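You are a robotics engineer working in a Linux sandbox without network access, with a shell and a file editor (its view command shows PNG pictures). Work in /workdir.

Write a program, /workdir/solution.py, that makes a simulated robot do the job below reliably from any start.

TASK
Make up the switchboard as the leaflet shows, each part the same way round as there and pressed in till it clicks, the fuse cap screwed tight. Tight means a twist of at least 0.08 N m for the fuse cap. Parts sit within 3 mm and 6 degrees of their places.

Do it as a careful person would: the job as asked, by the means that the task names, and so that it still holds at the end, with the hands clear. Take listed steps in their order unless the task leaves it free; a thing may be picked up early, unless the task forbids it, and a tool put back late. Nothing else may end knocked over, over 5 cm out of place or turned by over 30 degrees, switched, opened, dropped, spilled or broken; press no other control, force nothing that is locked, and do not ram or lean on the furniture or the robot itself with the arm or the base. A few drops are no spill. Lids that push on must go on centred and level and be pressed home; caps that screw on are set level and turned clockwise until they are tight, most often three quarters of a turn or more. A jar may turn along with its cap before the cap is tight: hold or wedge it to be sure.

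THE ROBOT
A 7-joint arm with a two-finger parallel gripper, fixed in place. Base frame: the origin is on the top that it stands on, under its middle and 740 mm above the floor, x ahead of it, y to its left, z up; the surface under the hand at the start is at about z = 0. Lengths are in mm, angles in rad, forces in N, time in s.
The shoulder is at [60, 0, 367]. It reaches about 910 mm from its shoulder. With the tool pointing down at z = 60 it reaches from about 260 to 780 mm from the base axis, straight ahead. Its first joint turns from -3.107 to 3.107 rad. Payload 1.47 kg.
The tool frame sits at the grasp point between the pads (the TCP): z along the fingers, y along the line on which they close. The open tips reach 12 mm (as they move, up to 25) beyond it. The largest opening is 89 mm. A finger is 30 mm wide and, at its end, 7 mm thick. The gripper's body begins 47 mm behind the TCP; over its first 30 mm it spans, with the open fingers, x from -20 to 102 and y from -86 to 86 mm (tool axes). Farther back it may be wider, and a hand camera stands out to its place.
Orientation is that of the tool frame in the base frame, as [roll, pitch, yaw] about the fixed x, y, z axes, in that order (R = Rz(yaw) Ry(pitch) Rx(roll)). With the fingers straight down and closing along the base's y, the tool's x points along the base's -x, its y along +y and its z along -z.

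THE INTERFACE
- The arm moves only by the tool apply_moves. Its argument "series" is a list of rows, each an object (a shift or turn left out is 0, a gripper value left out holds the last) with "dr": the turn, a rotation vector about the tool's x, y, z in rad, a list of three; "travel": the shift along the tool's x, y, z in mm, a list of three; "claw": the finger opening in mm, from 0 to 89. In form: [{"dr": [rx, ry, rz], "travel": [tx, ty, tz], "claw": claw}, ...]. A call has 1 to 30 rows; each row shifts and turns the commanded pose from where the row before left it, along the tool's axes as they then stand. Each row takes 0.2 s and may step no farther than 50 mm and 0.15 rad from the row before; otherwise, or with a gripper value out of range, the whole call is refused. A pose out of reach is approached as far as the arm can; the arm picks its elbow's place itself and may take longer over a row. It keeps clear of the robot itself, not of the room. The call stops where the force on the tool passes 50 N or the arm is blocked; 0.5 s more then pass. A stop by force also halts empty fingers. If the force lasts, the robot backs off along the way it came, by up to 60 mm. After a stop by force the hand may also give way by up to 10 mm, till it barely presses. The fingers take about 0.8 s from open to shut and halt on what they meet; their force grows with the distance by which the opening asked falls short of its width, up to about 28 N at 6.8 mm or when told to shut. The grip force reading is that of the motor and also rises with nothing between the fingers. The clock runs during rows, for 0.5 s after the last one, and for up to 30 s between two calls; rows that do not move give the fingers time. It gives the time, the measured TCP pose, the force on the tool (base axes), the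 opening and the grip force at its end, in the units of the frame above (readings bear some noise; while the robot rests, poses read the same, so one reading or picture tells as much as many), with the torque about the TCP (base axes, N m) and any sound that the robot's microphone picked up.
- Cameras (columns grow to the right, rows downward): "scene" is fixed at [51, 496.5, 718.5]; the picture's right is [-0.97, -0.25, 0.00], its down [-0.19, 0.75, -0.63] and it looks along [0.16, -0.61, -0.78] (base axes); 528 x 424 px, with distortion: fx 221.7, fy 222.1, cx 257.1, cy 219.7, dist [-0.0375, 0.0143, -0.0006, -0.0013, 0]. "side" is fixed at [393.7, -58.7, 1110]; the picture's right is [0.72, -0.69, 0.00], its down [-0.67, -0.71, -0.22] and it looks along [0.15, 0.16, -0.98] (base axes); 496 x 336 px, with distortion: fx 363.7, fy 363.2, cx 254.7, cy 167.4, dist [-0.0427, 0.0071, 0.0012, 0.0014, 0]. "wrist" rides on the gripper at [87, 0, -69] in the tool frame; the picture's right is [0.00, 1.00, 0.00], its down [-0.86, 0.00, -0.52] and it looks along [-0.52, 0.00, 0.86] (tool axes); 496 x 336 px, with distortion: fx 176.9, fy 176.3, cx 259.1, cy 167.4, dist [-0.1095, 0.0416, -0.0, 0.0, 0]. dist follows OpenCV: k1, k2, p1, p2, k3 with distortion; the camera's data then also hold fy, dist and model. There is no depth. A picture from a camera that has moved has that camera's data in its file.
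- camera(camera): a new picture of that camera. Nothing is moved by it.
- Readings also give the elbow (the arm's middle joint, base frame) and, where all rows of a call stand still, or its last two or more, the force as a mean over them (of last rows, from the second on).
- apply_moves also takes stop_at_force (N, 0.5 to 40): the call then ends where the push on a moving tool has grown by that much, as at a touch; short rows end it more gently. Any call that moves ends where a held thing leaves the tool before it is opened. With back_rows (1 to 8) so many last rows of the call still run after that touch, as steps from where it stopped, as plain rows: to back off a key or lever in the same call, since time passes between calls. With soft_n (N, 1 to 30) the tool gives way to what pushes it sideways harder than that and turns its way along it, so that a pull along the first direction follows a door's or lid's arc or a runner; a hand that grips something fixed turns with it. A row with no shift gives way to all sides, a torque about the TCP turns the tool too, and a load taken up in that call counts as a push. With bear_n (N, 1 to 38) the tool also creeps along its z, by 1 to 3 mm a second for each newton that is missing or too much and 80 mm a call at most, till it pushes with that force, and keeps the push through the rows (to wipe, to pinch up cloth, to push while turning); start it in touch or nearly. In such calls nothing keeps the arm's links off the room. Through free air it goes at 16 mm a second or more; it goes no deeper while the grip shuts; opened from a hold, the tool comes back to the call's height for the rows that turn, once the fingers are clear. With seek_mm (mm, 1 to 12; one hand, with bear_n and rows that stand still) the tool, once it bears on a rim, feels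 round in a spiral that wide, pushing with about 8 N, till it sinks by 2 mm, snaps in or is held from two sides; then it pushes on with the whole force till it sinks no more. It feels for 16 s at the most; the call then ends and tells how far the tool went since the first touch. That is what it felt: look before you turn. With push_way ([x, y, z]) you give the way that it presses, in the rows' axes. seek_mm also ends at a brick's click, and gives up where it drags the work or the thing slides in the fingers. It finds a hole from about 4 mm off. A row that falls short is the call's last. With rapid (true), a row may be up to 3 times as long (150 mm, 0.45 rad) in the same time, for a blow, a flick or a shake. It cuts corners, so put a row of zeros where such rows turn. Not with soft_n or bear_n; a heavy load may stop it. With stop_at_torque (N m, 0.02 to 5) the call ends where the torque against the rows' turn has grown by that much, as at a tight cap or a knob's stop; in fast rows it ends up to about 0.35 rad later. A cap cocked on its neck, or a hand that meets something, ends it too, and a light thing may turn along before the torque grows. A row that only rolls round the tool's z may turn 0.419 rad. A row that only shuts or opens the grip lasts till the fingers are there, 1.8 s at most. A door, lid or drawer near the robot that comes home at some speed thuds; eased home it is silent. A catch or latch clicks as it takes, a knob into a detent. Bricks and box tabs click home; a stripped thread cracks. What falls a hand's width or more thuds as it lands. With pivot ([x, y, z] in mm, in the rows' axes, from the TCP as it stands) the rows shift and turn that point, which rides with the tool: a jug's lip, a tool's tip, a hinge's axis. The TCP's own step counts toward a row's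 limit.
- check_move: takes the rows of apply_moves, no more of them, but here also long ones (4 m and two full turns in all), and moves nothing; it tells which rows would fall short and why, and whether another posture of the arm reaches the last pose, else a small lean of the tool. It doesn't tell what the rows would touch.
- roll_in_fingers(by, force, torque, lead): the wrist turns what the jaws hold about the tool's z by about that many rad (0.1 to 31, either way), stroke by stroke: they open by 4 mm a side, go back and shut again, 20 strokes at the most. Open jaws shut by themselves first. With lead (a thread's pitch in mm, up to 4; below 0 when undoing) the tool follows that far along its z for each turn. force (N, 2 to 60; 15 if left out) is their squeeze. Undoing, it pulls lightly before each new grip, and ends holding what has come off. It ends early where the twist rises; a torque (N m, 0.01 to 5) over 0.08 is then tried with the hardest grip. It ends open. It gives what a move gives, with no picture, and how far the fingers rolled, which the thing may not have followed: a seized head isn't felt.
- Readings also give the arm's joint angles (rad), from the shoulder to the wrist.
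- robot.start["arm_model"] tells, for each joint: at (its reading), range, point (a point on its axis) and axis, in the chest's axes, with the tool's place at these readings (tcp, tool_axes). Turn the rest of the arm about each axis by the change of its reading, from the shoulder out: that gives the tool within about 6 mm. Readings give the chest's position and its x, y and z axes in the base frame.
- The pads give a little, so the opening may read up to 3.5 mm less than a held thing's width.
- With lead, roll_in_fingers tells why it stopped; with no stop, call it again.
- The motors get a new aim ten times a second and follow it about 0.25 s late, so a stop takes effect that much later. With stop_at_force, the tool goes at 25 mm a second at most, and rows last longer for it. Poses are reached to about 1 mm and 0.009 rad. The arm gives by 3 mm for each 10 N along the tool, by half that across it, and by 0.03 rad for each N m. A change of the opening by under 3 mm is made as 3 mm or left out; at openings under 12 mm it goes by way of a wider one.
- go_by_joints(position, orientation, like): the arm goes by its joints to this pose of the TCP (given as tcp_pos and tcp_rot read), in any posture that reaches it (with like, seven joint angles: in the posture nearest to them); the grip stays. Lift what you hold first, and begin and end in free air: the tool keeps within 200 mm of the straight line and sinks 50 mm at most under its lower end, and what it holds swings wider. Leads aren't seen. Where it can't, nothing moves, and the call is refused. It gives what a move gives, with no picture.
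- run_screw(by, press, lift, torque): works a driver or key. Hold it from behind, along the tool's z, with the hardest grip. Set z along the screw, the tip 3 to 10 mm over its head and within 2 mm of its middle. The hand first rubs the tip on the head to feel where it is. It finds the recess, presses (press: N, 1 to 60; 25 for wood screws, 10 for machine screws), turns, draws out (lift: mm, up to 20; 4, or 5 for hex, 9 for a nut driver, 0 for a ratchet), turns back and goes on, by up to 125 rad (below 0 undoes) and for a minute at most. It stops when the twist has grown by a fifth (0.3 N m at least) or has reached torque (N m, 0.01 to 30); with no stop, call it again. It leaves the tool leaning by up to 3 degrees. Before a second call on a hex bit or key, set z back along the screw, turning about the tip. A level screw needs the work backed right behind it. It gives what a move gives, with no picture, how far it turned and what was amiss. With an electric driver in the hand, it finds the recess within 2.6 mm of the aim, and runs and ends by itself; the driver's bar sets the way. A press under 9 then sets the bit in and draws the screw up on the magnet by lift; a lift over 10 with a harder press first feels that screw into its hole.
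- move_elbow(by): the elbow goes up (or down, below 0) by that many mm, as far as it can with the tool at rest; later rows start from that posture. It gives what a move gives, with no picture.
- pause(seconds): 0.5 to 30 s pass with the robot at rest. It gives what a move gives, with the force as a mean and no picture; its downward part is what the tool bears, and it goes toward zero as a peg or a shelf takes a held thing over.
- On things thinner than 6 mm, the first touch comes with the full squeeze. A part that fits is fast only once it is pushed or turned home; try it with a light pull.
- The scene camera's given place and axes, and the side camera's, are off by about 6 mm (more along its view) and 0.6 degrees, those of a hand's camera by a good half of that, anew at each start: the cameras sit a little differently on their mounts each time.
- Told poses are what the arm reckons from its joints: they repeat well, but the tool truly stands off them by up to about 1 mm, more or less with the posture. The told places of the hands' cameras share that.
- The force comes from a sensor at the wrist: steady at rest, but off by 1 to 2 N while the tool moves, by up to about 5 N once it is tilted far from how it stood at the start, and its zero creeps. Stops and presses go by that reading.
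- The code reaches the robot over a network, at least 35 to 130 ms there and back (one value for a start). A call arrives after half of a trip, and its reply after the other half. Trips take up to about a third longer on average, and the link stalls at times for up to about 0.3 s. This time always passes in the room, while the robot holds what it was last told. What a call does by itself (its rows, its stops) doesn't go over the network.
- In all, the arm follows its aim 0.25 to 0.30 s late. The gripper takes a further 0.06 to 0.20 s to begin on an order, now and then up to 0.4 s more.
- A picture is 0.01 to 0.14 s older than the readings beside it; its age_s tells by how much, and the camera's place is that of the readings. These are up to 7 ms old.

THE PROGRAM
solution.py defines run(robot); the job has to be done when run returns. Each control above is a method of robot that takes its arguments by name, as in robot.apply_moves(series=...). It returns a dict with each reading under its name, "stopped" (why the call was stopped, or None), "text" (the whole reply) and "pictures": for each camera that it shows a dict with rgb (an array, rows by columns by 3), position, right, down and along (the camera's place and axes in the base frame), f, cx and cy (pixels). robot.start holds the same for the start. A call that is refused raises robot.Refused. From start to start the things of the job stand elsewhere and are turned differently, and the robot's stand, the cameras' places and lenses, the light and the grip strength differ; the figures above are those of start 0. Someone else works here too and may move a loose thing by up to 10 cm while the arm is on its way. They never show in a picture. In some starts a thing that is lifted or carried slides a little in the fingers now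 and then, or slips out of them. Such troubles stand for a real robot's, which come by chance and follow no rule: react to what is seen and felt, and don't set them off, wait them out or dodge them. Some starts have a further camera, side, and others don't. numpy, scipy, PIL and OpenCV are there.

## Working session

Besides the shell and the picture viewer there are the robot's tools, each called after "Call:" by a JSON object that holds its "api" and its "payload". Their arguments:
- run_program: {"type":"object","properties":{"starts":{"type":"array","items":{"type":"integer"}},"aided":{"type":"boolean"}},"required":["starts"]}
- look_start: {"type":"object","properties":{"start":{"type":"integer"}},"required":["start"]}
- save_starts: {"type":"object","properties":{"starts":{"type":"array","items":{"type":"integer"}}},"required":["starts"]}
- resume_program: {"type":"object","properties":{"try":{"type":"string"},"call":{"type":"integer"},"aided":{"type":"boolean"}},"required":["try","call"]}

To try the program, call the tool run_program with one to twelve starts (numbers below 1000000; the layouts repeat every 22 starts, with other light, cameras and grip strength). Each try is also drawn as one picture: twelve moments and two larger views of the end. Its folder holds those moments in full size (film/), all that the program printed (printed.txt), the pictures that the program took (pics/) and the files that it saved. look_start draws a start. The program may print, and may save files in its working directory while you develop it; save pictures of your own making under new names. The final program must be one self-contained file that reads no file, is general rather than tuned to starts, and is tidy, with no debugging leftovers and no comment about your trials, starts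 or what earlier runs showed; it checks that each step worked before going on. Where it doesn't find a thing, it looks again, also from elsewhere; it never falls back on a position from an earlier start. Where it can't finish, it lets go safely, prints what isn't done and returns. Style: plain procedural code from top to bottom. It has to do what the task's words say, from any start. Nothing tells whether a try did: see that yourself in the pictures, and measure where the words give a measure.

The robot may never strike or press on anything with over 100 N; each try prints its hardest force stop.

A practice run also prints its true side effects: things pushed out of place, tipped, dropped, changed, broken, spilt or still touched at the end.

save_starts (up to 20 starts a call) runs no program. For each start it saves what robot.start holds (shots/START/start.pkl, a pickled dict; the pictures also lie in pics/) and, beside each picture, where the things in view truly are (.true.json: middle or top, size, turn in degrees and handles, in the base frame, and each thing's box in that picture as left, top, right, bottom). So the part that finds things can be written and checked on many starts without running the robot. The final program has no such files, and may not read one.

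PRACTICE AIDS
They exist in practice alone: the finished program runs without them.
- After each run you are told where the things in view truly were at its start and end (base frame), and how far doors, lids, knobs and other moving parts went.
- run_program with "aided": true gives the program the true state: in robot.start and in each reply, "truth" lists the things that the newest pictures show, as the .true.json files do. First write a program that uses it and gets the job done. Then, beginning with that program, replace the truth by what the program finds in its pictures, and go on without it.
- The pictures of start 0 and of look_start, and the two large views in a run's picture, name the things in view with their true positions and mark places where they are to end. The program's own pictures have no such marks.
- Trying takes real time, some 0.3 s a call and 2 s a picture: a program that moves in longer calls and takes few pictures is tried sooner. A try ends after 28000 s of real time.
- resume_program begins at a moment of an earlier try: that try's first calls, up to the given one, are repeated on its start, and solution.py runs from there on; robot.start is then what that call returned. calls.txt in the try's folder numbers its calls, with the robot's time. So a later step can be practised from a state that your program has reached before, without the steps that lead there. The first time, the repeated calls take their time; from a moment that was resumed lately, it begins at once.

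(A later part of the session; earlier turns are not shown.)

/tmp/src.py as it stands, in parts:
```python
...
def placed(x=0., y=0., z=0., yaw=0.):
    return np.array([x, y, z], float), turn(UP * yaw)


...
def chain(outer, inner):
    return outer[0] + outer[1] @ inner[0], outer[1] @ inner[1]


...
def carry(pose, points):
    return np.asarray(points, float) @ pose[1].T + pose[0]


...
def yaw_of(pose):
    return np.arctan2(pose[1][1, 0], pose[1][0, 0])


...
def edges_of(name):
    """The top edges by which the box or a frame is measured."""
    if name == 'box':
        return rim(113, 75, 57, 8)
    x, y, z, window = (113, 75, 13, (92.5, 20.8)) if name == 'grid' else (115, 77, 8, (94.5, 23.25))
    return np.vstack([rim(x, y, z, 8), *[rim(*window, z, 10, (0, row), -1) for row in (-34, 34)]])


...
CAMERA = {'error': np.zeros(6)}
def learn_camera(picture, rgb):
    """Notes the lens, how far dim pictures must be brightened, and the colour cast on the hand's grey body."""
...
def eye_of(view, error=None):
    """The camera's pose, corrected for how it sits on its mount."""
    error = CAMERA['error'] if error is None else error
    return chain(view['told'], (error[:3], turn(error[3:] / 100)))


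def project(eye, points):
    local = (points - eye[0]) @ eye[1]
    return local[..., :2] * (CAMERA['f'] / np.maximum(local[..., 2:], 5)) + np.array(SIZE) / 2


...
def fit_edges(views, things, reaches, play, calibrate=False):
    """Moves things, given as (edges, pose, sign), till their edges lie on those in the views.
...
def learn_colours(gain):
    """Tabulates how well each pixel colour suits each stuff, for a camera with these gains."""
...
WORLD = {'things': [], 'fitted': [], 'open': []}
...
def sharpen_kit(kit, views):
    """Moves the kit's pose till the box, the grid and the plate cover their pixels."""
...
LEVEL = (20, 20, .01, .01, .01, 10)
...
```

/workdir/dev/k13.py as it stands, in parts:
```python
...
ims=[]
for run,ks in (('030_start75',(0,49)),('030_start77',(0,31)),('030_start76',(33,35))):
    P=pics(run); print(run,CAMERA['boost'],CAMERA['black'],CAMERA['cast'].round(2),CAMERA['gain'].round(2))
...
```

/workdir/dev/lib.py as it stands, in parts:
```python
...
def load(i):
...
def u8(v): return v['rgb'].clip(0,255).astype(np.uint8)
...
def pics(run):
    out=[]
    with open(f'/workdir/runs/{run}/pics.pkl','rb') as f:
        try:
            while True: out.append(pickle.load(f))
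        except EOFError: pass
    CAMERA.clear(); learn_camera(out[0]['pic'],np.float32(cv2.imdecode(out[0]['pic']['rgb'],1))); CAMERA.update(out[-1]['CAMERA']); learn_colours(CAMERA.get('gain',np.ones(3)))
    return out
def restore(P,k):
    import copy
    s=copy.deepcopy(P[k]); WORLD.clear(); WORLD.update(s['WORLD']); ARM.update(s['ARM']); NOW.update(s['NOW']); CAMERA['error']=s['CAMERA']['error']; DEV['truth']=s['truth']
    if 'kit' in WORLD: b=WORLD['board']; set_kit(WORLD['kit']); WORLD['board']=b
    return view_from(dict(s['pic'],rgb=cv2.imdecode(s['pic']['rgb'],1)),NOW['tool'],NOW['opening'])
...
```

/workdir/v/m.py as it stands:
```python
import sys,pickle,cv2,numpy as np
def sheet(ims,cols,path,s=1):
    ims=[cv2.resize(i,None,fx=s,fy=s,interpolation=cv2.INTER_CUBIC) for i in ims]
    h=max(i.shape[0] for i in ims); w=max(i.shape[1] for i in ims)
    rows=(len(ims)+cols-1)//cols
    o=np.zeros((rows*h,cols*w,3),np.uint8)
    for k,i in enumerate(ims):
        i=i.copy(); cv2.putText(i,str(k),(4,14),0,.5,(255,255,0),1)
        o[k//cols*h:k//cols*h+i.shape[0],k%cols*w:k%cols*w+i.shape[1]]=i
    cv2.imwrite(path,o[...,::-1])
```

```bash
cd /workdir; cat dev/p9_job.py; cat dev/hooks.py dev/lib.py dev/build.py
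```

```text
# ---------------------------------------------------------------- handling

def release(extra):
    NOW['held'] = None
    set_opening(NOW['width'] + extra)


def check_hold():
    """Tells whether the part is still in the fingers; if not, it has to be looked for."""
    thing = NOW['held']
    if thing and not holding():
        log('LOST', thing['name'], NOW['opening'], carry(inverse(WORLD['kit']), held_pose()[0]).round())  # dev
        NOW['missed'] = thing['pose'] = placed(*held_pose()[0][:2], 20, yaw_of(held_pose()))
        if thing['name'] not in FRAMES:
            forget(thing)
        release(20)
    return NOW['held'] is not None


def grasp(thing, plan):
    """From above a part, takes hold of it and lifts it. Tells whether that worked."""
    tool, back = plan['tool'], shifted(plan['tool'], plan['way'] * STANDOFF)
    arrived = apart(NOW['tool'], back)[0] < 2 or slide(back)
    arrived = arrived and (slide(tool, 5, stop_at_force=6) or apart(NOW['tool'], tool)[0] < 2)
    if arrived and thing['name'] == 'fuse' and abs(thing['pose'][1][2, 2]) < .6:
        touch_down(5)
    if arrived:
        set_opening(0)
    log('grasp', arrived, (NOW['tool'][0] - tool[0]).round(1), NOW['opening'], 'of %.1f' % plan['width'])  # dev
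    if not arrived or abs(NOW['opening'] - plan['width']) > 3:
        thing.setdefault('tried', []).append(tool)
        set_opening(plan['opening'])
        slide(back)
        return False
    thing['tried'] = []
    NOW.update(held=thing, width=NOW['opening'], grip=chain(plan['grip'], chain(inverse(tool), NOW['tool'])))
    slide(back, 25)
    return check_hold()


def set_down(rest):
    """Sets the held part on a free spot, in this rest."""
    thing = NOW['held']
    plan = set_down_plan(thing, NOW['grip'], NOW['width'], rest, free_spots(thing), obstacles(thing), .3)
    if plan is None:
        raise RuntimeError('no room was found to set the %s down' % thing['name'])
    arrived = fly(plan['hover'])
    if check_hold():
        if not arrived:
            raise RuntimeError('no way was found to set the %s down' % thing['name'])
        measure_grip(snapshot())
        part = held_pose(plan['tool'])
        height = carry(part, corners_in(thing['name']))[:, 2].min() - carry(plan['part'], corners_in(thing['name']))[:, 2].min()
        slide(shifted(plan['tool'], UP * (6 - min(height, 0))))
        touch_down(14 - min(height, 0))
        log('set down', (NOW['tool'][0] - plan['tool'][0]).round(1), NOW['stopped'])  # dev
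        part = held_pose()
        thing['pose'] = placed(*part[0][:2], plan['ground'], yaw_of(part)) if tilt_of(part) < .65 else part
        thing['play'] = WEDGED if thing['name'] == 'fuse' else None
        release(14)
        slide(shifted(NOW['tool'], plan['way'] * STANDOFF))
        inspect(thing, [snapshot()])


def take(name, place):
    """One try at getting a part into a grip in which it can be fitted. Returns that grip's plan, or None."""
    if not named(name):
        hunt(name)
    plans = [(fitting_plan(thing, place), thing) for thing in named(name)]
    plan, thing = min(plans, key=lambda pair: (not on_board(middle_of(pair[1])), pair[0]['cost'] if pair[0] else 20 + tilt_of(pair[1]['pose'])))
    views = []
    if name not in FRAMES and (not plan or plan['cost'] > 4):
        views = tour([(middle_of(thing), 200, spin) for spin in (-1.3, 1.3)])
        if views and not inspect(thing, views):
            return None
        plan = fitting_plan(thing, place)
        if not plan or plan['cost'] > 4 and name != 'fuse':
            plan = staging_plan(thing) or plan
    if not plan:
        log('NO PLAN', name)  # dev
        if thing.get('play') == WEDGED:
            forget(thing)
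        review(tour([(middle_of(thing), 230, spin) for spin in (-.7, .7)]))
        return None
    log('take', name, 'stage %d' % np.degrees(tilt_of(plan['rest'])) if 'rest' in plan else 'fit', 'cost %.1f lean %d open %d' % (plan['cost'], np.degrees(np.arccos(-plan['tool'][1][2, 2].clip(-1, 1))), plan['opening']))  # dev
    before = thing['pose']
    if not fly(plan['hover']):
        thing.setdefault('tried', []).append(plan['tool'])
        return None
    set_opening(plan['opening'])
    if not inspect(thing, [snapshot(), *views]):
        return None
    change = chain(thing['pose'], inverse(before))
    tool = chain(change, plan['tool'])
    distance, angle = apart(tool, plan['tool'])
    fresh = distance < 8 and angle < .2 and way_in(thing, tool, plan['width'], chain(tool, inverse(plan['grip'])), obstacles(thing), .5)
    if not fresh or not grasp(thing, {**plan, 'tool': tool, 'way': fresh['way']}):
        return None
    if 'rest' in plan:
        set_down(plan['rest'])
        return None
    return plan


# ---------------------------------------------------------------- fitting

STEPS = [('neutral bar', -50, 0, 16), ('earth bar', 50, 0, 16), ('grid', 0, 0, 52),
         ('lamp', -82.25, 34, 43), ('fuse holder', -58.75, 34, 43),
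         *[('light switch', x, 34, 43) for x in (-35.25, -11.75, 11.75)], ('bell push', 35.25, 34, 43), ('fan regulator', 70.5, 34, 43),
         ('socket', -70.5, -34, 43), ('socket', 0, -34, 43), ('charger', 70.5, -34, 43),
         ('power switch', -35.25, -34, 43), ('power switch', 35.25, -34, 43),
         ('face plate', 0, 0, 65.5), ('fuse', -58.75, 34, 56), ('knob', 70.5, 34, 75), ('fuse cap', -58.75, 34, 76)]
# How far above its seat a part first meets what takes it; 22 for the modules.
ENTRIES = {'neutral bar': 1.5, 'earth bar': 1.5, 'grid': 5, 'face plate': 12, 'fuse': 23, 'knob': 8, 'fuse cap': 12}
NUDGES = [(0, 0), (0, .9), (0, -.9), (.9, 0), (-.9, 0)]


def entry_of(name):
    return ENTRIES.get(name, 22)


def lift_of(seat):
    return held_pose()[0][2] - seat[0][2]


def thumb(name, seat, limit):
    """Feels for a part in its place and presses it with the fingertips, beside any stem or raised end. Tells whether it is home."""
    opening, aside = 20 if name == 'fan regulator' else 0, (4, -6, 0) if size_of(name)[0] == 23 else (0, 0, 0)
    top = max(high for _, outline, _, high in SHAPES[name][:1 if opening else None] if outline[:, 1].min() < 1)
    spot = carry(seat, (0, 0, top + fingertip(opening))) + WORLD['board'][1] @ aside
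    postures = [joints_for((spot + UP * 45, WORLD['board'][1] @ down(yaw))) for yaw in (0, np.pi)]
    joints = min((joints for joints in postures if joints is not None), key=lambda joints: abs(joints[6] - NOW['joints'][6]))
    hover = forward(joints)[0]
    if (apart(NOW['tool'], hover)[0] > 80 or apart(NOW['tool'], hover)[1] > .5) and not fly(joints):
        return False
    set_opening(opening)
    reach((spot + UP * (NOW['lift'] + 4), hover[1]))
    met = touch_down(NOW['lift'] + 9)
    NOW['lift'] = NOW['tool'][0][2] - spot[2]
    log('thumb %.1f' % NOW['lift'], end=' ')  # dev
    if met and NOW['lift'] < entry_of(name) + 2:
        if name == 'face plate' and NOW['lift'] > 4:
            act([{}] * 2, bear_n=6, seek_mm=6)
            log('drag', (NOW['tool'][0] - spot).round(1), NOW['stopped'], end=' ')  # dev
        press(spot[2] - 3, limit)
        NOW['lift'] = NOW['depth'] - spot[2]
    slide(hover)
    log('thumb lift %.1f' % NOW['lift'])  # dev
    return -2.8 < NOW['lift'] < (3 if NOW['clicks'] or name == 'fuse' else .6)


def press_home(name, seat):
    """Presses a part that lies in its place, harder if need be. Tells whether it is home."""
    return any(NOW['lift'] > -2.8 and thumb(name, seat, limit) for limit in ((6,) if name == 'fuse' else (26, 36)))


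def screw_cap():
    """Turns the cap, which rests on its holder, till it is tight; one that binds early is undone first. Tells whether it got tight."""
    act([{}] * 4, bear_n=4)
    rolled = 0
    for _ in range(5):
        reply = note(NOW['robot'].roll_in_fingers(by=12, force=20, torque=.14, lead=1))
        rolled += reply['fingers rolled']
        log('rolled', rolled, NOW['tool'][0])  # dev
        if 'torque asked for' in (reply['stopped'] or ''):
            if rolled > 4:
                return True
            note(NOW['robot'].roll_in_fingers(by=-rolled - 2, force=20, lead=-1))
            rolled = 0
    return False


def lead_in(name, seat):
    """Brings the held part into its place, as far as the fingers may go. Tells whether it is in."""
    entry, floor = entry_of(name), lowest_lift(seat, NOW['grip'], NOW['width'], obstacles(NOW['held']))
    for nudge in NUDGES:
        goal = chain(shifted(seat, seat[1] @ (*nudge, 0)), NOW['grip'])
        reach(shifted(goal, UP * (entry + 2.5)))
        NOW['clicks'] = 0
        log('floor %.1f' % floor, end=' ')  # dev
        met = holding() and touch_down(min(entry + 2.5 - floor, 16 if name == 'fuse cap' else 8))
        log('probe %.1f' % lift_of(seat), met, end=' ')  # dev
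        if not holding():
            return False
        if met and lift_of(seat) > max(entry - 2.5, floor + 1.5) and not name.endswith('bar'):
            act([{}] * 2, bear_n=4, seek_mm=3, push_way=list(-UP @ NOW['tool'][1]))
            log('seek %.1f' % lift_of(seat), (seat[1].T @ (held_pose()[0] - seat[0]))[:2].round(1), end=' ')  # dev
            if lift_of(seat) > max(entry - 2.5, floor + 1.5):
                slide(shifted(NOW['tool'], UP * 5))
                continue
        NOW['lift'] = lift_of(seat)
        if name not in (*FRAMES, 'knob', 'fuse cap') and not NOW['clicks']:
            press(goal[0][2] + floor, 5 if name == 'fuse' else 24)
            NOW['lift'] = NOW['depth'] - goal[0][2]
        if NOW['clicks'] or not name.endswith('bar'):
            return True
        slide(shifted(NOW['tool'], UP * 5))
    return name in FRAMES


def put_in(place):
    """Fits the held part at its place on the board. Tells whether it is home."""
    thing = NOW['held']
    name, hover = thing['name'], UP * max(entry_of(thing['name']) + 25, 80 - place[0][2])
    entered = fly(joints_for(chain(shifted(chain(WORLD['board'], place), hover), NOW['grip'])))
    if not check_hold():
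        return False
    if entered:
        view = snapshot()
        entered = measure_grip(view) or name in (*FRAMES, 'fuse')
        if name not in FRAMES:
            measure_board([view])
    seat = chain(WORLD['board'], place)
    if not (entered and lead_in(name, seat)):
        if check_hold():
            slide(shifted(NOW['tool'], hover))
            set_down(placed())
        return False
    home = screw_cap() if name == 'fuse cap' else (NOW['clicks'] or name == 'fuse') and NOW['lift'] < 2.5
    release(7)
    slide(shifted(NOW['tool'], UP * 35))
    home = home or name != 'fuse cap' and press_home(name, seat)
    thing.update(pose=shifted(seat, UP * max(NOW['lift'], 0)), play=IN_HOLE)
    if home:
        forget(thing)
    return home


def lies_in(name, pose, seat):
    """Whether a part lies in the mouth of its place, or deeper."""
    mouth = shifted(seat, UP * np.clip((pose[0] - seat[0])[2], 0, entry_of(name) + 2))
    offsets = [apart(chain(pose, placed(yaw=spin)), mouth) for spin in same_turns(name)]
    return any(distance < (5 if name == 'face plate' else 2) and angle < (.2 if name in ROUND else .1) for distance, angle in offsets)


def fell_in(name, place):
    """Looks round for a part that has gone missing. Tells whether it fell into its place and was pressed home there."""
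    last, seat = NOW.pop('missed'), chain(WORLD['board'], place)
    log('missed', name)  # dev
    if name in FRAMES:
        find_frame(*named(name))
    else:
        views = tour([((*last[0][:2], 25), 300, spin) for spin in (-1.3, 0, 1.3)])
        left = review(views)
        rummage(name, views, last[0], True)
        look_closer(left[:3])
    inside = [thing for thing in named(name) if lies_in(name, thing['pose'], seat)]
    hidden = name in missing() and np.hypot(*(last[0] - seat[0])[:2]) < 40
    NOW['lift'] = entry_of(name) + 5
    home = (inside or hidden) and name != 'fuse cap' and not name.endswith('bar') and press_home(name, seat)
    if home and inside:
        forget(inside[0])
    return home


def fit(name, place):
    """Gets a part of this name home at its place, trying anew after a mishap."""
    if name in FRAMES:
        measure_board(tour([(WORLD['board'][0] + UP * 60, 220, spin) for spin in (-1.5, 1.5)]))
        log_truth(name, chain(WORLD['board'], place))  # dev
    NOW['clicks'] = 0
    for _ in range(20):
        plan = take(name, place)
        if plan and put_in(chain(place, placed(yaw=plan['spin']))) or 'missed' in NOW and fell_in(name, place):
            WORLD['open'].remove(name)
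            WORLD['fitted'].append((name, place))
            log_fitted(name, place)  # dev
            return
    raise RuntimeError('the %s did not go home' % name)


def withdraw():
    """Sets down what the hand still holds and takes the hand clear."""
    try:
        if holding():
            set_down(placed())
    except Exception:
        slide(shifted(NOW['tool'], -UP * 200), 8, stop_at_force=4)
        release(14)
    slide(shifted(NOW['tool'], -NOW['tool'][1][:, 2] * 80))


def run(robot):
    NOW['robot'] = robot
    note(robot.start)
    read_arm(robot.start)  # final
    if 'arm_model' in robot.start: read_arm(robot.start)  # dev
    WORLD['open'] = [name for name, *_ in STEPS]
    try:
        survey()  # final
        for name, *spot in STEPS:  # final
        if not resume(robot):  # dev
            survey()  # dev
        for name, *spot in STEPS[len(WORLD['fitted']):]:  # dev
            log_step(name)  # dev
            fit(name, placed(*spot))
    except Exception as trouble:
        import traceback; isinstance(trouble, RuntimeError) or log(traceback.format_exc())  # dev
        print('Stopped: %s. Not fitted: %s.' % (trouble, ', '.join(WORLD['open'])))
    withdraw()
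    log_end()  # dev

import sys, pickle, time, os, copy
DEV = {'pics': [], 'truth': [], 'time': 0, 't0': time.time(), 'file': None, 'calls': 0}
TRUE_NAMES = {'indicator lamp': 'lamp', 'socket module': 'socket', 'charger module': 'charger', 'grey grid': 'grid', 'gold face plate': 'face plate', 'cartridge fuse': 'fuse'}
def log(*a, end='\n'):
    if DEV['file'] is None: DEV['file'] = open('log.txt', 'w')
    print(*a, end=end, file=DEV['file'], flush=True)
def log_reply(reply):
    DEV['time'] = reply['time']
    if reply['stopped'] and 'force on the tool changed' not in reply['stopped'] and 'it sank' not in reply['stopped']: log('[stop: %s]' % reply['stopped'][:110], end=' ')
    for l in reply['text'].split('\n'):
        if l.startswith('heard') and 'snap' not in l or 'out of reach' in l: log('[%s]' % l[:90], end=' ')
def state():
    return copy.deepcopy(dict(WORLD=WORLD, ARM=ARM, CAMERA={k: CAMERA[k] for k in ('error', 'gain', 'boost', 'black') if k in CAMERA}, NOW={k: v for k, v in NOW.items() if k != 'robot'}))
def log_picture(picture, reply):
    DEV['truth'] = reply.get('truth') or []
    DEV['pics'].append(dict(pic=dict(picture, rgb=cv2.imencode('.png', np.asarray(picture['rgb'], np.uint8))[1]), truth=DEV['truth'], **state()))
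    with open('pics.pkl', 'ab') as f: pickle.dump(DEV['pics'][-1], f)
    log('#%d' % (len(DEV['pics']) - 1), end=' ')
def log_world():
    log('camera', CAMERA['error'].round(2), CAMERA['gain'].round(2), len(WORLD['things']))
    log(' | '.join('%s %d,%d t%d' % (t['name'], *carry(inverse(WORLD['kit']), middle_of(t))[:2], np.degrees(tilt_of(t['pose']))) for t in WORLD['things']))
def log_truth(name, pose, before=None):
    c = carry(pose, centre_of(name)); out = ''
    if before is not None: out = 'moved %.1f %.1f° t%d' % (apart(pose, before)[0], np.degrees(apart(pose, before)[1]), np.degrees(tilt_of(pose)))
    if DEV['truth']:
        t = min(DEV['truth'], key=lambda t: np.linalg.norm(t['centre'] - c))
        if np.linalg.norm(t['centre'] - c) < 25:
            out += ' true %s e%s yaw %.0f tilt %d foot %.0f' % (t['name'], (WORLD['kit'][1].T @ (c - t['centre']))[:2].round(1), (np.degrees(yaw_of(pose)) - t['yaw'] + 180) % 360 - 180, t['tilt'], t['foot_top_z'][0])
    log('   ', out)
def log_fitted(name, place):
    if 'truth' in NOW['robot'].start and DEV.get('check'):
        snapshot(); log_truth(name, chain(WORLD['board'], place))
def log_step(name):
    k = len(WORLD['fitted']); pickle.dump(state(), open('step%d.pkl' % k, 'wb'))
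    log('\n== %d %s t=%.1f real %d' % (k, name, DEV['time'], time.time() - DEV['t0']))
def log_end():
    log('\nEND t=%.0f real %d' % (DEV['time'], time.time() - DEV['t0'])); print('fitted', len(WORLD['fitted']))
def resume(robot):
    if robot.start['time'] < 1: return False
    s = pickle.load(open(open('/workdir/dev/resume.txt').read().strip(), 'rb'))
    snapshot(); WORLD.update(s['WORLD']); ARM.update(s['ARM']); CAMERA.update(boost=1, black=0); CAMERA.update(s['CAMERA']); learn_colours(CAMERA['gain']); board = WORLD['board']; set_kit(WORLD['kit']); WORLD['board'] = board
    return True
DEV['check'] = True
import glob,pickle,sys,time,os
sys.path[:0]=['/workdir/v','/workdir']
sys.path.append('/workdir/dev'); from build import source; open('/tmp/src.py','w').write(source(False)); exec(compile(source(False),'/tmp/src.py','exec')); DEV['file']=sys.stdout
from m import sheet
def load(i):
    f=sorted(glob.glob(f'/workdir/runs/01[56]_start{i}/pics.pkl'))[0]; D=pickle.load(open(f,'rb'))
    CAMERA.clear(); CAMERA.update(error=np.zeros(6))
    D['views']=[view_from(p['pic'],(np.array(p['tcp_pos']),Rotation.from_euler('xyz',p['tcp_rot']).as_matrix()),p['opening']) for p in D['pics']]
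    T={}
    for L in [D['start']['truth']]+[p['truth'] for p in D['pics']]:
        for t in L:
            if not any(k[0]==t['name'] and np.linalg.norm(np.array(k[1])-t['centre'])<8 for k in T): T[t['name'],tuple(t['centre'])]=t
    D['truth']=list(T.values()); return D
STARTS=[0,1,3,5,6,8,9,10,11,12,13,18,20,21]
def draw(view,name,pose,im,s=1,col=(0,255,255),o=(0,0)):
    eye=eye_of(view)
    for pc in SHAPES[name]:
        u=((project(eye,carry(pose,corners_of(pc)))-o+.5)*s-.5); n=len(u)//2
        for q in (u[:n],u[n:]): cv2.polylines(im,[np.round(q*16).astype(np.int32)],True,col,1,cv2.LINE_AA,4)
def u8(v): return v['rgb'].clip(0,255).astype(np.uint8)
NAMES={'indicator lamp':'lamp','socket module':'socket','charger module':'charger','grey grid':'grid','gold face plate':'face plate','cartridge fuse':'fuse'}
def true_things(D):
    out=[]
    for t in D['truth']:
        out.append((NAMES.get(t['name'],t['name']),placed(*t['centre'][:2],t['foot_top_z'][0],np.radians(t['yaw'])),t))
    return out

def pics(run):
    out=[]
    with open(f'/workdir/runs/{run}/pics.pkl','rb') as f:
        try:
            while True: out.append(pickle.load(f))
        except EOFError: pass
    CAMERA.clear(); learn_camera(out[0]['pic'],np.float32(cv2.imdecode(out[0]['pic']['rgb'],1))); CAMERA.update(out[-1]['CAMERA']); learn_colours(CAMERA.get('gain',np.ones(3)))
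    return out
def restore(P,k):
    import copy
    s=copy.deepcopy(P[k]); WORLD.clear(); WORLD.update(s['WORLD']); ARM.update(s['ARM']); NOW.update(s['NOW']); CAMERA['error']=s['CAMERA']['error']; DEV['truth']=s['truth']
    if 'kit' in WORLD: b=WORLD['board']; set_kit(WORLD['kit']); WORLD['board']=b
    return view_from(dict(s['pic'],rgb=cv2.imdecode(s['pic']['rgb'],1)),NOW['tool'],NOW['opening'])
def crop(v,name,pose,r=45,s=4,over=True,g=1):
    c=project(eye_of(v),carry(pose,centre_of(name))); o=np.int32(np.clip(c-r,0,np.array(SIZE)-2*r))
    im=(255*(u8(v)[o[1]:o[1]+2*r,o[0]:o[0]+2*r]/255)**g).astype(np.uint8); im=cv2.resize(im,None,fx=s,fy=s,interpolation=cv2.INTER_CUBIC)
    if over: draw(v,name,pose,im,s,o=o)
    return im
def near(name): return min(named(name),key=lambda t:np.linalg.norm(t['pose'][0]-NOW['tool'][0]))
import glob,sys
def source(final):
    out=[]
    for f in sorted(glob.glob('/workdir/dev/p[0-9]_*.py')):
        for l in open(f).read().rstrip('\n').split('\n'):
            if l.endswith('  # dev'):
                if not final: out.append(l)
            elif l.endswith('  # final'):
                if final: out.append(l[:-9])
            else: out.append(l)
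        out.append('')
    s='\n'.join(out)
    return s if final else s+open('/workdir/dev/hooks.py').read()
if __name__=='__main__':
    s=source('final' in sys.argv)+(open('/workdir/dev/extra.py').read() if 'extra' in sys.argv else ''); compile(s,'s','exec'); open('/workdir/solution.py','w').write(s); print(s.count('\n'),'lines')
```

```bash
cd /workdir; for s in 75 77 76; do head -c 1200 runs/030_start$s/log.txt; echo; echo ----; done; grep -h "box share\|^camera\|scatter 0 share" runs/0{28,29,30}_*/log.txt | sed 's/fly [0-9] -\?[0-9]* //g; s/#[0-9]* //g' | awk '/box share/{printf "\n"} {printf "%s | ", $0}' | cut -c1-260 | head -50
```

```text
#0 kit match 72.505325
fly 0 3 #1 fly 0 3 #2 fly 0 3 #3 box share 0.7781818181818182 [ 4.34952993e+02 -5.38528443e+01 -9.16601021e-06] -0.7850873846349755
fly 0 3 #4 fly 0 3 #5 fly 0 3 #6 fly 0 3 #7 fly 0 3 #8 fly 0 3 #9 fly 0 3 #10 fly 0 3 #11 grid scatter 0 share 0.39
grid scatter 30 share 0.41
grid scatter 70 share 0.41
face plate scatter 0 share 0.45
face plate scatter 30 share 0.61
closer [-179.  -80.   19.]
fly 0 3 #12 fly 0 3 #13 closer [-223.    2.   19.]
fly 0 3 #14 fly 0 3 #15 closer [-170.  -12.   19.]
fly 0 3 #16 fly 0 3 #17 closer [-328.    4.   19.]
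fly 0 0 #18 fly 0 2 #19 closer [-276.    4.   19.]
fly 0 1 #20 fly 0 3 #21 camera [-0.1  -0.72 -2.01 -0.97 -0.19  0.65] [0.94 0.94 0.97] 18
grid -254,125 t0 | face plate 255,127 t0 | fuse 0,150 t0 | fan regulator -252,-73 t0 | socket 313,-136 t21 | charger 81,-174 t0 | fuse holder 165,4 t0 | light switch 219,4 t0 | power switch 407,-1 t23 | bell push 272,5 t0 | neutral bar -88,116 t0 | fuse cap 366,-113 t0 | power switch -216,3 t0 | knob -184,-123 t34 | lamp -374,71 t88 | light switch -331,4 t0 | socket -167,-75 t0 | light switch -128,9 t0

== 0 neutral bar t=145.7 real 321
take neutral bar fit cost 1.2 lean 0 open 18
fly 
----
#0 kit match 86.29652
fly 0 3 #1 fly 0 3 #2 fly 0 3 #3 box share 0.6512455516014235 [ 2.69306946e+02 -3.34973991e+02  4.35492839e-06] -1.5731135564262906
fly 0 3 #4 fly 0 3 #5 fly 0 3 #6 fly 0 3 #7 fly 0 3 #8 fly 0 3 #9 fly 0 3 #10 fly 0 3 #11 grid scatter 0 share 0.60
face plate scatter 0 share 0.53
face plate scatter 30 share 0.75
closer [-160.  -70.   19.]
fly 0 3 #12 fly 0 3 #13 closer [ -37. -154.    7.]
fly 0 3 #14 fly 0 3 #15 closer [-163.    4.   19.]
fly 0 3 #16 fly 0 3 #17 closer [-215.    1.   19.]
fly 0 3 #18 fly 0 3 #19 closer [-319.    4.   19.]
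fly 0 3 #20 fly 0 3 #21 camera [ 1.62 -0.38  0.45 -0.07 -0.07 -0.04] [0.91 0.89 0.89] 18
grid -250,127 t0 | face plate 264,127 t0 | fuse 0,150 t0 | socket 60,-164 t0 | socket 217,-145 t0 | power switch 442,-42 t84 | fuse holder 175,4 t0 | lamp -429,9 t84 | light switch 227,5 t0 | bell push 316,8 t0 | earth bar 75,179 t4 | charger -38,-146 t0 | fan regulator -159,-63 t0 | power switch -214,6 t0 | light switch -319,6 t0 | knob -315,-71 t0 | fuse cap -329,98 t119 | light switch -165,4 t0

== 0 neutral bar t=138.2 real 282
hunt neutral bar
fly 0 3 #22 fly 0 3 #23 fly 0 3 #24 fly 0 3 #25 fly 0 3 #26 fly 0 3 #27 fly 0 3 #28 fly 0 3 
----
#0 kit match 72.4871
fly 0 3 #1 fly 0 3 #2 fly 0 3 #3 box share 1.0 [ 4.26103145e+02 -5.32609941e+01 -2.01048759e-05] -0.7855776357013514
fly 0 3 #4 fly 0 3 #5 fly 0 3 #6 fly 0 3 #7 fly 0 3 #8 fly 0 3 #9 fly 0 3 #10 fly 0 3 #11 grid scatter 0 share 0.93
face plate scatter 0 share 0.98
closer [-321.  -74.   19.]
fly 1 3 #12 camera [-0.2   3.49 -3.67 -0.01 -0.1  -0.16] [1.02 0.94 0.93] 19
grid -253,127 t0 | face plate 255,126 t0 | fuse 0,149 t0 | fan regulator -18,-133 t23 | charger 154,-67 t0 | socket -170,-72 t0 | socket 405,-85 t18 | light switch -164,5 t0 | power switch -217,5 t0 | fuse holder 165,5 t0 | power switch 349,-16 t0 | lamp -270,5 t0 | bell push 233,-8 t0 | light switch -323,5 t0 | light switch 51,193 t0 | fuse cap 357,-158 t0 | earth bar 69,149 t0 | neutral bar -30,123 t0 | knob -318,-72 t0

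== 0 neutral bar t=70.1 real 174
take neutral bar fit cost -0.2 lean 0 open 22
fly 1 2 #13 inspect neutral bar {'neutral bar': 1.55, 'earth bar': 1.48}
    moved 0.8 0.3° t0 true neutral bar e[-1.7 -0.5] yaw 0 tilt 0 foot 12
grasp True [-0.7  0.5  0.2] 11.9 of 12.0
fly 1 2 #14 grip 0.73 0.74  [-1.3 -0.2  0.1] [ 0. -0. -0.] board 1.00 [-0.  -0.4] -0.08 floor -1.5 probe 1.9 True ~3
----

box share 1.0 [4.90843185e+02 2.12106484e+02 1.42928860e-06] -0.011408959983260771 | grid scatter 0 share 0.56 | face plate scatter 0 share 0.52 | camera [ 0.22 -0.49  0.54 -0.02  0.03 -0.92] [0.94 0.86 0.81] 19 | grid scatter 0 share 0.72 | face plate scatter
box share 0.9963768115942029 [ 4.97780911e+02 -1.24169330e+02  1.22513099e-05] -0.785592116702814 | grid scatter 0 share 0.81 | face plate scatter 0 share 0.90 | camera [-2.93 -0.56  3.09  0.13 -0.37 -0.18] [1.03 1.05 1.1 ] 19 | grid scatter 0 share 0.75 | fac
box share 1.0 [ 4.97393195e+02 -1.24060210e+02 -4.71306498e-06] -0.7779834937203389 | grid scatter 0 share 0.66 | face plate scatter 0 share 0.59 | camera [ 1.6   0.52 -1.31  0.35  0.21  0.82] [1.09 1.1  1.13] 19 | grid scatter 0 share 0.87 | 
box share 1.0 [ 2.64034010e+02 -3.38968773e+02 -2.23073341e-06] -1.5712786676274386 | grid scatter 0 share 0.91 | face plate scatter 0 share 0.92 | camera [ 0.45  0.4  -0.33  0.7   0.71  0.2 ] [1.06 0.98 0.92] 19 | grid scatter 0 share 0.87 | face plate scatte
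box share 1.0 [ 4.96799480e+02 -1.24526969e+02  2.45753749e-05] -0.791393243904905 | grid scatter 0 share 0.79 | face plate scatter 0 share 0.69 | camera [-1.44  1.6   7.96  0.31 -0.04 -0.63] [0.95 0.93 0.94] 19 | grid scatter 0 share 0.85 | face plate scatter
box share 1.0 [ 4.97391612e+02 -1.24336889e+02  3.13654580e-05] -0.7794485831262107 | grid scatter 0 share 0.75 | face plate scatter 0 share 0.67 | camera [ 0.17 -1.94  7.98  0.23 -0.14  0.68] [0.98 0.94 0.92] 19 | grid scatter 0 share 0.86 | face plate scatte
box share 1.0 [ 4.97242495e+02 -1.23489416e+02 -1.82756094e-07] -0.7806981778018945 | grid scatter 0 share 0.74 | face plate scatter 0 share 0.80 | camera [-1.33  1.67  0.64  0.15  0.4   0.69] [0.94 0.94 0.95] 19 | grid scatter 0 share 0.84 | face plate scatte
box share 1.0 [ 4.98231639e+02 -1.24361199e+02  1.54036801e-05] -0.7849602898661892 | grid scatter 0 share 0.88 | face plate scatter 0 share 0.91 | camera [ 3.7   0.08  4.22  0.4  -0.01  0.13] [0.96 0.91 0.88] 19 | grid scatter 0 share 0.89 | grid scatter 0 sh
box share 1.0 [4.89679236e+02 2.14299338e+02 1.07939391e-05] 0.001866158056494401 | grid scatter 0 share 0.76 | face plate scatter 0 share 0.78 | grid scatter 0 share 0.82 | face plate scatter 0 share 0.97 | 
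box share 0.7781818181818182 [ 4.34952993e+02 -5.38528443e+01 -9.16601021e-06] -0.7850873846349755 | grid scatter 0 share 0.39 | face plate scatter 0 share 0.45 | 
box share 1.0 [ 4.26103145e+02 -5.32609941e+01 -2.01048759e-05] -0.7855776357013514 | grid scatter 0 share 0.93 | face plate scatter 0 share 0.98 | grid scatter 0 share 0.80 | 
box share 0.6512455516014235 [ 2.69306946e+02 -3.34973991e+02  4.35492839e-06] -1.5731135564262906 | grid scatter 0 share 0.60 | face plate scatter 0 share 0.53 | 
```

```bash
cd /workdir; cp -r dev /tmp/dev_bak8; grep -h "box share" runs/0{2,3}*/log.txt | sed 's/.*box share //' | awk '{printf "%.2f ", $1}'; echo; cat > dev/c1.py <<'E'
from lib import *
ims=[]
for run in ('030_start75','030_start77'):
    P=pics(run); restore(P,0); CAMERA['error']=np.zeros(6)
    wide=[restore(P,0)]; views=[restore(P,k) for k in (1,2,3)]; CAMERA['error']=np.zeros(6)
    learn_colours(1.1*CAMERA['cast']); kit=WORLD['kit']; print('rough',kit[0],yaw_of(kit))
    k2=sharpen_kit(kit,wide+views); print('sharp',k2[0],yaw_of(k2))
    (k3,),share=fit_edges(views,[(edges_of('box'),k2,1)],(8,6,4,2),LEVEL,True); print(share,k3[0],CAMERA['error'])
    k3=P[4]['WORLD']['kit']; CAMERA['error']=P[4]['CAMERA']['error']; print(k3[0],CAMERA['error'])
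    for v in views:
        im=cv2.resize(u8(v)[60:300,130:420],None,fx=2,fy=2,interpolation=cv2.INTER_CUBIC)
        for p in project(eye_of(v),carry(k3,edges_of('box')[:,:3])): cv2.circle(im,np.int32((p-(130,60)+.5)*2),1,(255,0,0),-1)
        ims.append(im)
from PIL import Image
Image.fromarray(np.vstack([np.hstack(ims[:3]),np.hstack(ims[3:])])).save('/tmp/a.png')
E
cd dev; export OMP_NUM_THREADS=1 OPENBLAS_NUM_THREADS=1; python3 c1.py
```

```text
1.00 1.00 0.99 1.00 0.98 1.00 1.00 1.00 1.00 1.00 1.00 1.00 0.99 1.00 1.00 1.00 1.00 1.00 1.00 1.00 0.99 0.99 1.00 1.00 1.00 1.00 1.00 1.00 1.00 1.00 0.99 1.00 1.00 1.00 0.99 1.00 1.00 1.00 1.00 1.00 1.00 1.00 1.00 1.00 0.78 1.00 0.65 
rough [417.87046382 -37.49787911   0.        ] -0.8023157914377459
sharp [436.41890397 -53.40116281   0.        ] -0.7831486627812166
0.7781818181818182 [ 4.34951423e+02 -5.38527612e+01 -9.17370158e-06] [-1.93915351  1.23832935 -1.58644143 -0.0702437   0.54885474  0.42249758]
[ 4.34952993e+02 -5.38528443e+01 -9.16601021e-06] [-1.94714987  1.23238254 -1.5890494  -0.07177918  0.55138602  0.42413078]
rough [ 273.28361241 -322.84712993    0.        ] -1.5776307754707395
sharp [ 271.38529486 -336.44376404    0.        ] -1.5727128713763163
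0.7992700729927007 [ 2.64498570e+02 -3.39353814e+02  4.23545473e-06] [ 2.48743699  4.60577978  4.00859096 -0.11972941  0.17347007  0.03205571]
[ 2.69306946e+02 -3.34973991e+02  4.35492839e-06] [ 0.99024354 -0.70791121  0.69083725 -0.06177003  0.17368845  0.07729604]
```

View /tmp/a.png

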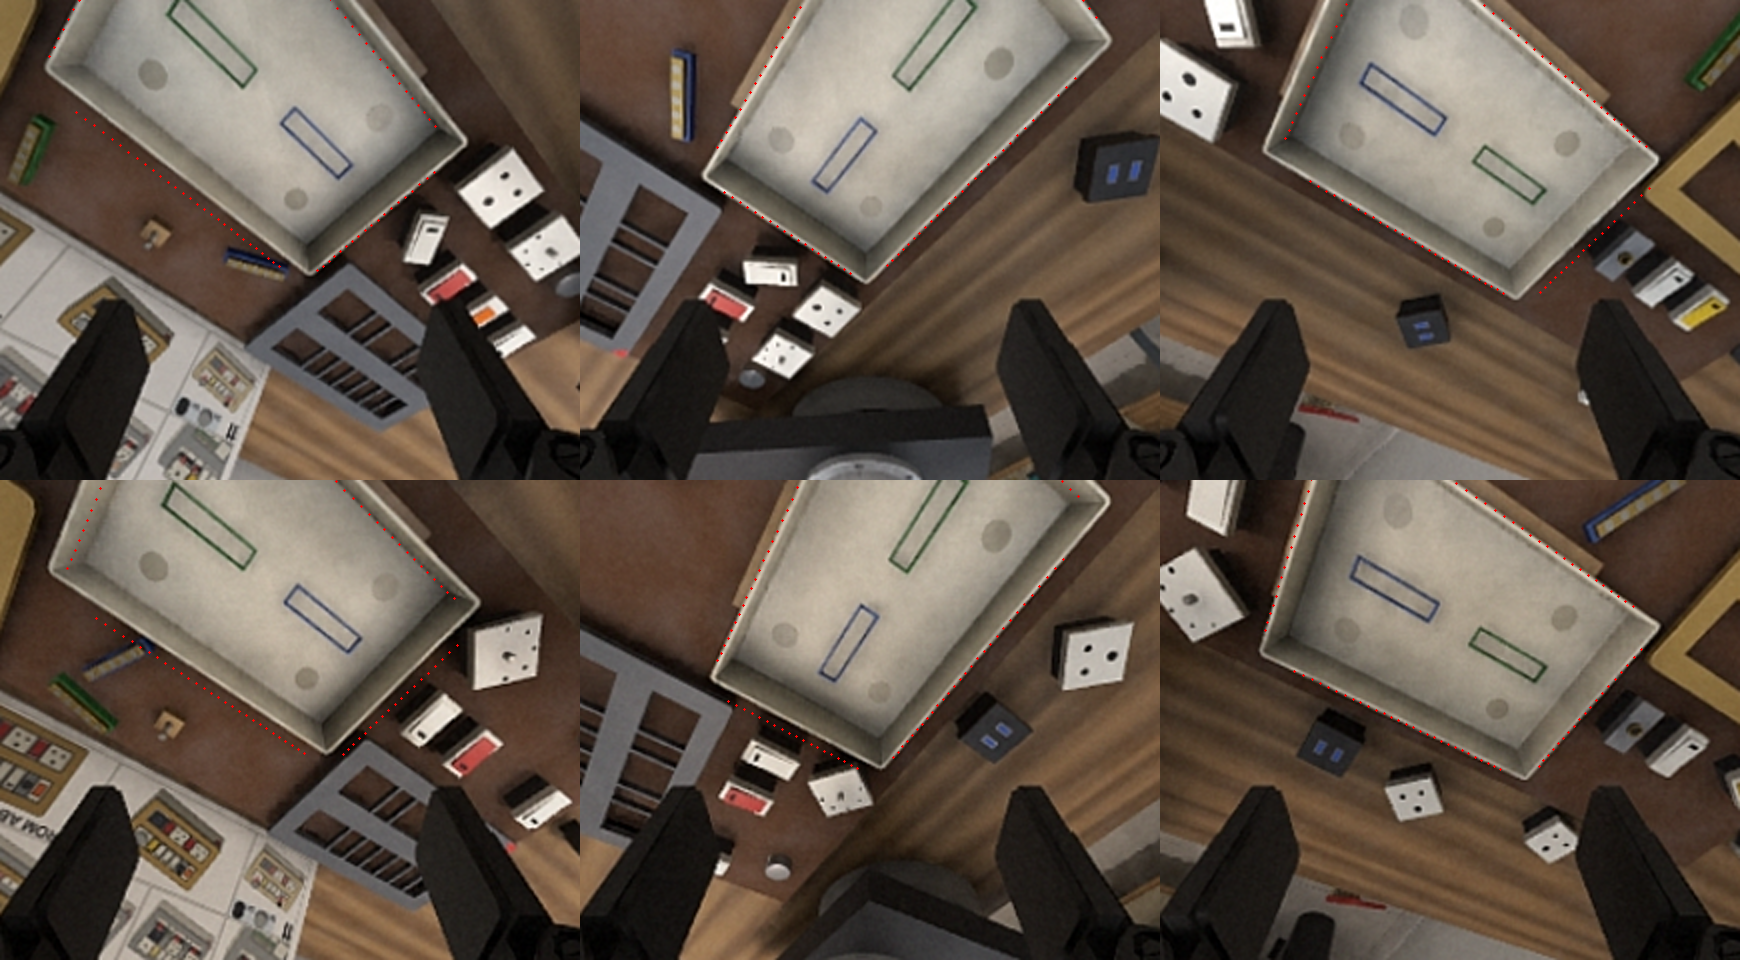

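```bash
cd /workdir; cat /tmp/two.sh; cat > dev/c2.py <<'E'
from lib import *
runs=sorted(glob.glob('/workdir/runs/0[23][0-9]_*/pics.pkl'))
seen=set(); L=[]
for f in runs[::-1]:
    r=f.split('/')[-2]; s=r.split('_')[1]
    if s in seen or 'box share' not in open(f.replace('pics.pkl','log.txt')).read(): continue
    seen.add(s); L.append(r)
part=int(sys.argv[1])
def first(run,n):
    out=[]
    with open(f'/workdir/runs/{run}/pics.pkl','rb') as f:
        for _ in range(n): out.append(pickle.load(f))
    CAMERA.clear(); learn_camera(out[0]['pic'],np.float32(cv2.imdecode(out[0]['pic']['rgb'],1))); CAMERA['error']=np.zeros(6); return out
for run in L[part::2]:
    try: P=first(run,5)
    except Exception as e: print(run,e); continue
    wide=[restore(P,0)]; views=[restore(P,k) for k in (1,2,3)]; CAMERA['error']=np.zeros(6)
    if 'kit' not in WORLD: continue
    learn_colours(1.1*CAMERA['cast']); k2=sharpen_kit(WORLD['kit'],wide+views)
    res=[]; t=time.time()
    for x,y in itertools.product((0,-8,8),repeat=2):
        CAMERA['error']=np.zeros(6)
        (k3,),share=fit_edges(views,[(edges_of('box'),chain(k2,placed(x,y)),1)],(8,6,4,2),LEVEL,True); res.append((share,k3[0]))
    b=max(res,key=lambda r:r[0])[1]
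    print(run,'seed off',(k2[0]-b)[:2].round(),' '.join('%.2f/%.1f'%(s,np.linalg.norm(p-b)) for s,p in res),'%.1fs'%(time.time()-t),flush=True)
E
cd dev; export OMP_NUM_THREADS=1 OPENBLAS_NUM_THREADS=1; (python3 c2.py 0 > /tmp/o0 2>&1 & sleep 2; python3 c2.py 1 >/tmp/o1 2>&1; wait); cat /tmp/o0 /tmp/o1
```

```text
export OMP_NUM_THREADS=1 OPENBLAS_NUM_THREADS=1; cd /workdir; (python3 $1 0 > /tmp/a.txt 2>&1 & sleep 1; python3 $1 1 > /tmp/b.txt 2>&1; wait); cat /tmp/a.txt /tmp/b.txt | grep .
python3 -c "
import sys,pickle; sys.path[:0]=['/workdir/v','/workdir']; from m import sheet
sheet(pickle.load(open('/tmp/ims0.pkl','rb'))+pickle.load(open('/tmp/ims1.pkl','rb')),${2:-5},'v/a.png')"
030_start77 seed off [7. 3.] 0.80/0.1 1.00/0.0 0.38/9.8 0.53/10.5 0.50/13.8 0.52/12.3 0.76/7.1 1.00/0.0 0.37/15.7 0.3s
030_start75 seed off [9. 0.] 0.78/7.4 1.00/0.0 0.34/12.7 1.00/0.0 1.00/0.0 0.58/4.6 0.78/7.5 0.65/11.2 0.60/14.3 0.3s
030_start73 seed off [-0.  4.] 1.00/0.0 1.00/0.0 0.46/6.7 0.47/8.7 0.47/8.5 0.55/14.3 1.00/0.0 1.00/0.0 0.50/6.0 0.3s
030_start71 seed off [ 6. -0.] 1.00/0.0 1.00/0.0 0.56/7.7 1.00/0.0 1.00/0.0 0.50/9.4 0.69/14.3 0.69/14.3 0.72/13.3 0.3s
030_start69 seed off [0. 3.] 1.00/0.0 1.00/0.0 1.00/0.0 1.00/0.0 0.39/8.7 0.68/7.1 1.00/0.0 1.00/0.0 1.00/0.0 0.3s
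030_start67 seed off [ 2. -2.] 1.00/0.0 1.00/0.0 1.00/0.0 1.00/0.0 1.00/0.0 1.00/0.0 1.00/0.0 0.75/6.2 0.47/2.9 0.3s
025_start65 seed off [-0.  2.] 1.00/0.0 0.99/0.0 0.99/0.0 0.99/0.0 0.99/0.0 0.99/0.0 1.00/0.0 1.00/0.0 0.99/0.0 0.3s
025_start58 seed off [-1.  1.] 1.00/0.0 1.00/0.0 1.00/0.0 1.00/0.0 1.00/0.0 0.68/6.4 1.00/0.0 1.00/0.0 1.00/0.0 0.3s
025_start56 seed off [-0.  1.] 0.99/0.0 0.99/0.0 0.99/0.0 0.98/0.0 0.77/6.3 0.99/0.0 0.99/0.0 0.90/0.0 0.99/0.0 0.3s
025_start53 seed off [-0.  2.] 1.00/0.0 1.00/0.0 1.00/0.0 0.68/12.3 0.68/12.3 0.45/9.7 1.00/0.0 1.00/0.0 0.84/0.2 0.3s
025_start50 seed off [ 3. -2.] 1.00/0.0 1.00/0.0 1.00/0.0 1.00/0.0 0.89/0.1 1.00/0.0 1.00/0.0 0.51/6.2 0.76/5.0 0.3s
025_start47 seed off [1. 2.] 1.00/0.0 1.00/0.0 1.00/0.0 1.00/0.0 1.00/0.0 1.00/0.0 1.00/0.0 1.00/0.0 1.00/0.0 0.3s
024_start61 seed off [0. 0.] 1.00/0.0 1.00/0.0 0.56/4.3 1.00/0.0 1.00/0.0 0.56/5.5 1.00/0.0 1.00/0.0 0.57/4.3 0.3s
024_start55 seed off [ 2. -1.] 0.99/0.0 0.99/0.0 0.56/4.2 0.99/0.0 0.99/0.0 0.56/4.2 0.99/0.0 0.99/0.0 0.46/8.9 0.3s
024_start48 seed off [-0.  2.] 1.00/0.0 1.00/0.0 1.00/0.0 1.00/0.0 1.00/0.0 0.72/0.5 1.00/0.0 1.00/0.0 1.00/0.0 0.3s
024_start44 seed off [-1.  3.] 1.00/0.0 1.00/0.0 1.00/0.0 1.00/0.0 1.00/0.0 0.73/6.8 1.00/0.0 1.00/0.0 1.00/0.0 0.3s
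024_start39 seed off [2. 1.] 1.00/0.0 1.00/0.0 1.00/0.0 1.00/0.0 1.00/0.0 1.00/0.0 1.00/0.0 1.00/0.0 0.58/5.1 0.3s
024_start34 seed off [0. 5.] 0.99/0.0 0.45/8.9 0.99/0.0 0.99/0.0 0.48/8.9 0.99/0.0 1.00/0.0 0.56/8.7 0.99/0.0 0.3s
022_start41 seed off [ 1. -3.] 1.00/0.0 1.00/0.0 1.00/0.0 1.00/0.0 0.68/3.7 1.00/0.0 1.00/0.0 1.00/0.0 0.80/0.5 0.3s
022_start37 seed off [-0.  4.] 1.00/0.0 1.00/0.0 1.00/0.0 1.00/0.0 1.00/0.0 0.74/6.6 1.00/0.0 1.00/0.0 0.34/3.7 0.3s
022_start29 seed off [-7.  4.] 0.99/0.0 0.37/4.6 0.99/0.0 0.53/17.9 0.58/17.4 0.52/14.7 0.99/0.0 0.65/11.1 0.99/0.0 0.3s
022_start24 seed off [0. 0.] 1.00/0.0 1.00/0.0 1.00/0.0 1.00/0.0 1.00/0.0 0.54/3.4 1.00/0.0 1.00/0.0 1.00/0.0 0.3s
030_start76 seed off [ 3. -2.] 1.00/0.0 1.00/0.0 1.00/0.0 1.00/0.0 1.00/0.0 1.00/0.0 1.00/0.0 1.00/0.0 0.47/10.8 0.3s
030_start74 seed off [-1.  2.] 1.00/0.0 1.00/0.0 1.00/0.0 0.65/10.7 0.46/8.2 0.37/11.6 1.00/0.0 1.00/0.0 1.00/0.0 0.3s
030_start72 seed off [0. 1.] 1.00/0.0 1.00/0.0 1.00/0.0 1.00/0.0 0.89/0.0 1.00/0.0 1.00/0.0 1.00/0.0 1.00/0.0 0.3s
030_start70 seed off [ 2. -2.] 1.00/0.0 0.90/0.1 1.00/0.0 1.00/0.0 0.65/7.4 0.46/4.0 1.00/0.0 0.60/6.9 0.67/4.2 0.3s
030_start68 seed off [-0.  3.] 1.00/0.0 1.00/0.0 1.00/0.0 1.00/0.0 1.00/0.0 0.74/6.4 1.00/0.0 1.00/0.0 1.00/0.0 0.3s
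030_start66 seed off [2. 0.] 1.00/0.0 1.00/0.0 1.00/0.0 1.00/0.0 1.00/0.0 1.00/0.0 1.00/0.0 1.00/0.0 1.00/0.0 0.3s
025_start62 seed off [ 3. -0.] 1.00/0.0 1.00/0.0 1.00/0.0 1.00/0.0 0.76/0.4 1.00/0.0 1.00/0.0 1.00/0.0 0.76/5.8 0.3s
025_start57 seed off [5. 0.] 1.00/0.0 1.00/0.0 0.56/4.6 0.63/6.5 1.00/0.0 0.56/4.7 0.76/7.0 1.00/0.0 0.76/7.0 0.3s
025_start54 seed off [-0.  1.] 1.00/0.0 1.00/0.0 0.53/7.7 0.67/11.3 0.67/11.3 0.19/9.1 1.00/0.0 1.00/0.0 0.53/7.7 0.3s
025_start52 seed off [0. 0.] 1.00/0.0 1.00/0.0 0.99/0.0 1.00/0.0 1.00/0.0 0.99/0.0 1.00/0.0 1.00/0.0 1.00/0.0 0.3s
025_start49 seed off [ 1. -1.] 1.00/0.0 1.00/0.0 1.00/0.0 1.00/0.0 1.00/0.0 1.00/0.0 1.00/0.0 1.00/0.0 0.87/0.0 0.3s
025_start45 seed off [ 1. -0.] 1.00/0.0 1.00/0.0 0.79/0.2 1.00/0.0 1.00/0.0 0.80/0.0 1.00/0.0 1.00/0.0 0.89/0.0 0.3s
024_start59 seed off [-0.  4.] 1.00/0.0 1.00/0.0 0.46/7.7 0.44/12.2 0.53/8.7 0.34/11.5 1.00/0.0 0.99/0.0 0.77/6.4 0.3s
024_start51 seed off [ 3. -2.] 1.00/0.0 1.00/0.0 1.00/0.0 1.00/0.0 1.00/0.0 0.84/0.0 1.00/0.0 1.00/0.0 0.55/4.0 0.3s
024_start46 seed off [5. 0.] 1.00/0.0 1.00/0.0 0.49/6.0 1.00/0.0 1.00/0.0 0.57/6.8 0.76/6.6 0.58/5.6 0.31/10.8 0.3s
024_start42 seed off [ 0. -0.] 1.00/0.0 1.00/0.0 1.00/0.0 1.00/0.0 1.00/0.0 0.91/0.1 0.73/0.0 1.00/0.0 0.62/4.8 0.3s
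024_start36 seed off [2. 1.] 1.00/0.0 1.00/0.0 0.52/6.6 1.00/0.0 0.50/3.1 0.45/12.6 1.00/0.0 1.00/0.0 0.53/6.3 0.3s
024_start32 seed off [-1.  3.] 1.00/0.0 1.00/0.0 0.57/8.6 0.70/11.2 0.70/11.1 0.42/12.1 1.00/0.0 1.00/0.0 0.56/8.6 0.3s
022_start38 seed off [-1.  8.] 1.00/0.0 1.00/0.0 0.64/15.4 0.53/11.2 0.67/9.6 0.56/17.3 1.00/0.0 1.00/0.0 0.56/4.4 0.3s
022_start35 seed off [6. 0.] 1.00/0.0 1.00/0.0 0.75/4.5 1.00/0.0 1.00/0.0 0.99/0.0 0.99/0.0 0.64/7.5 0.77/10.6 0.3s
022_start26 seed off [ 0. -0.] 1.00/0.0 1.00/0.0 1.00/0.0 1.00/0.0 1.00/0.0 1.00/0.0 1.00/0.0 1.00/0.0 1.00/0.0 0.3s
```

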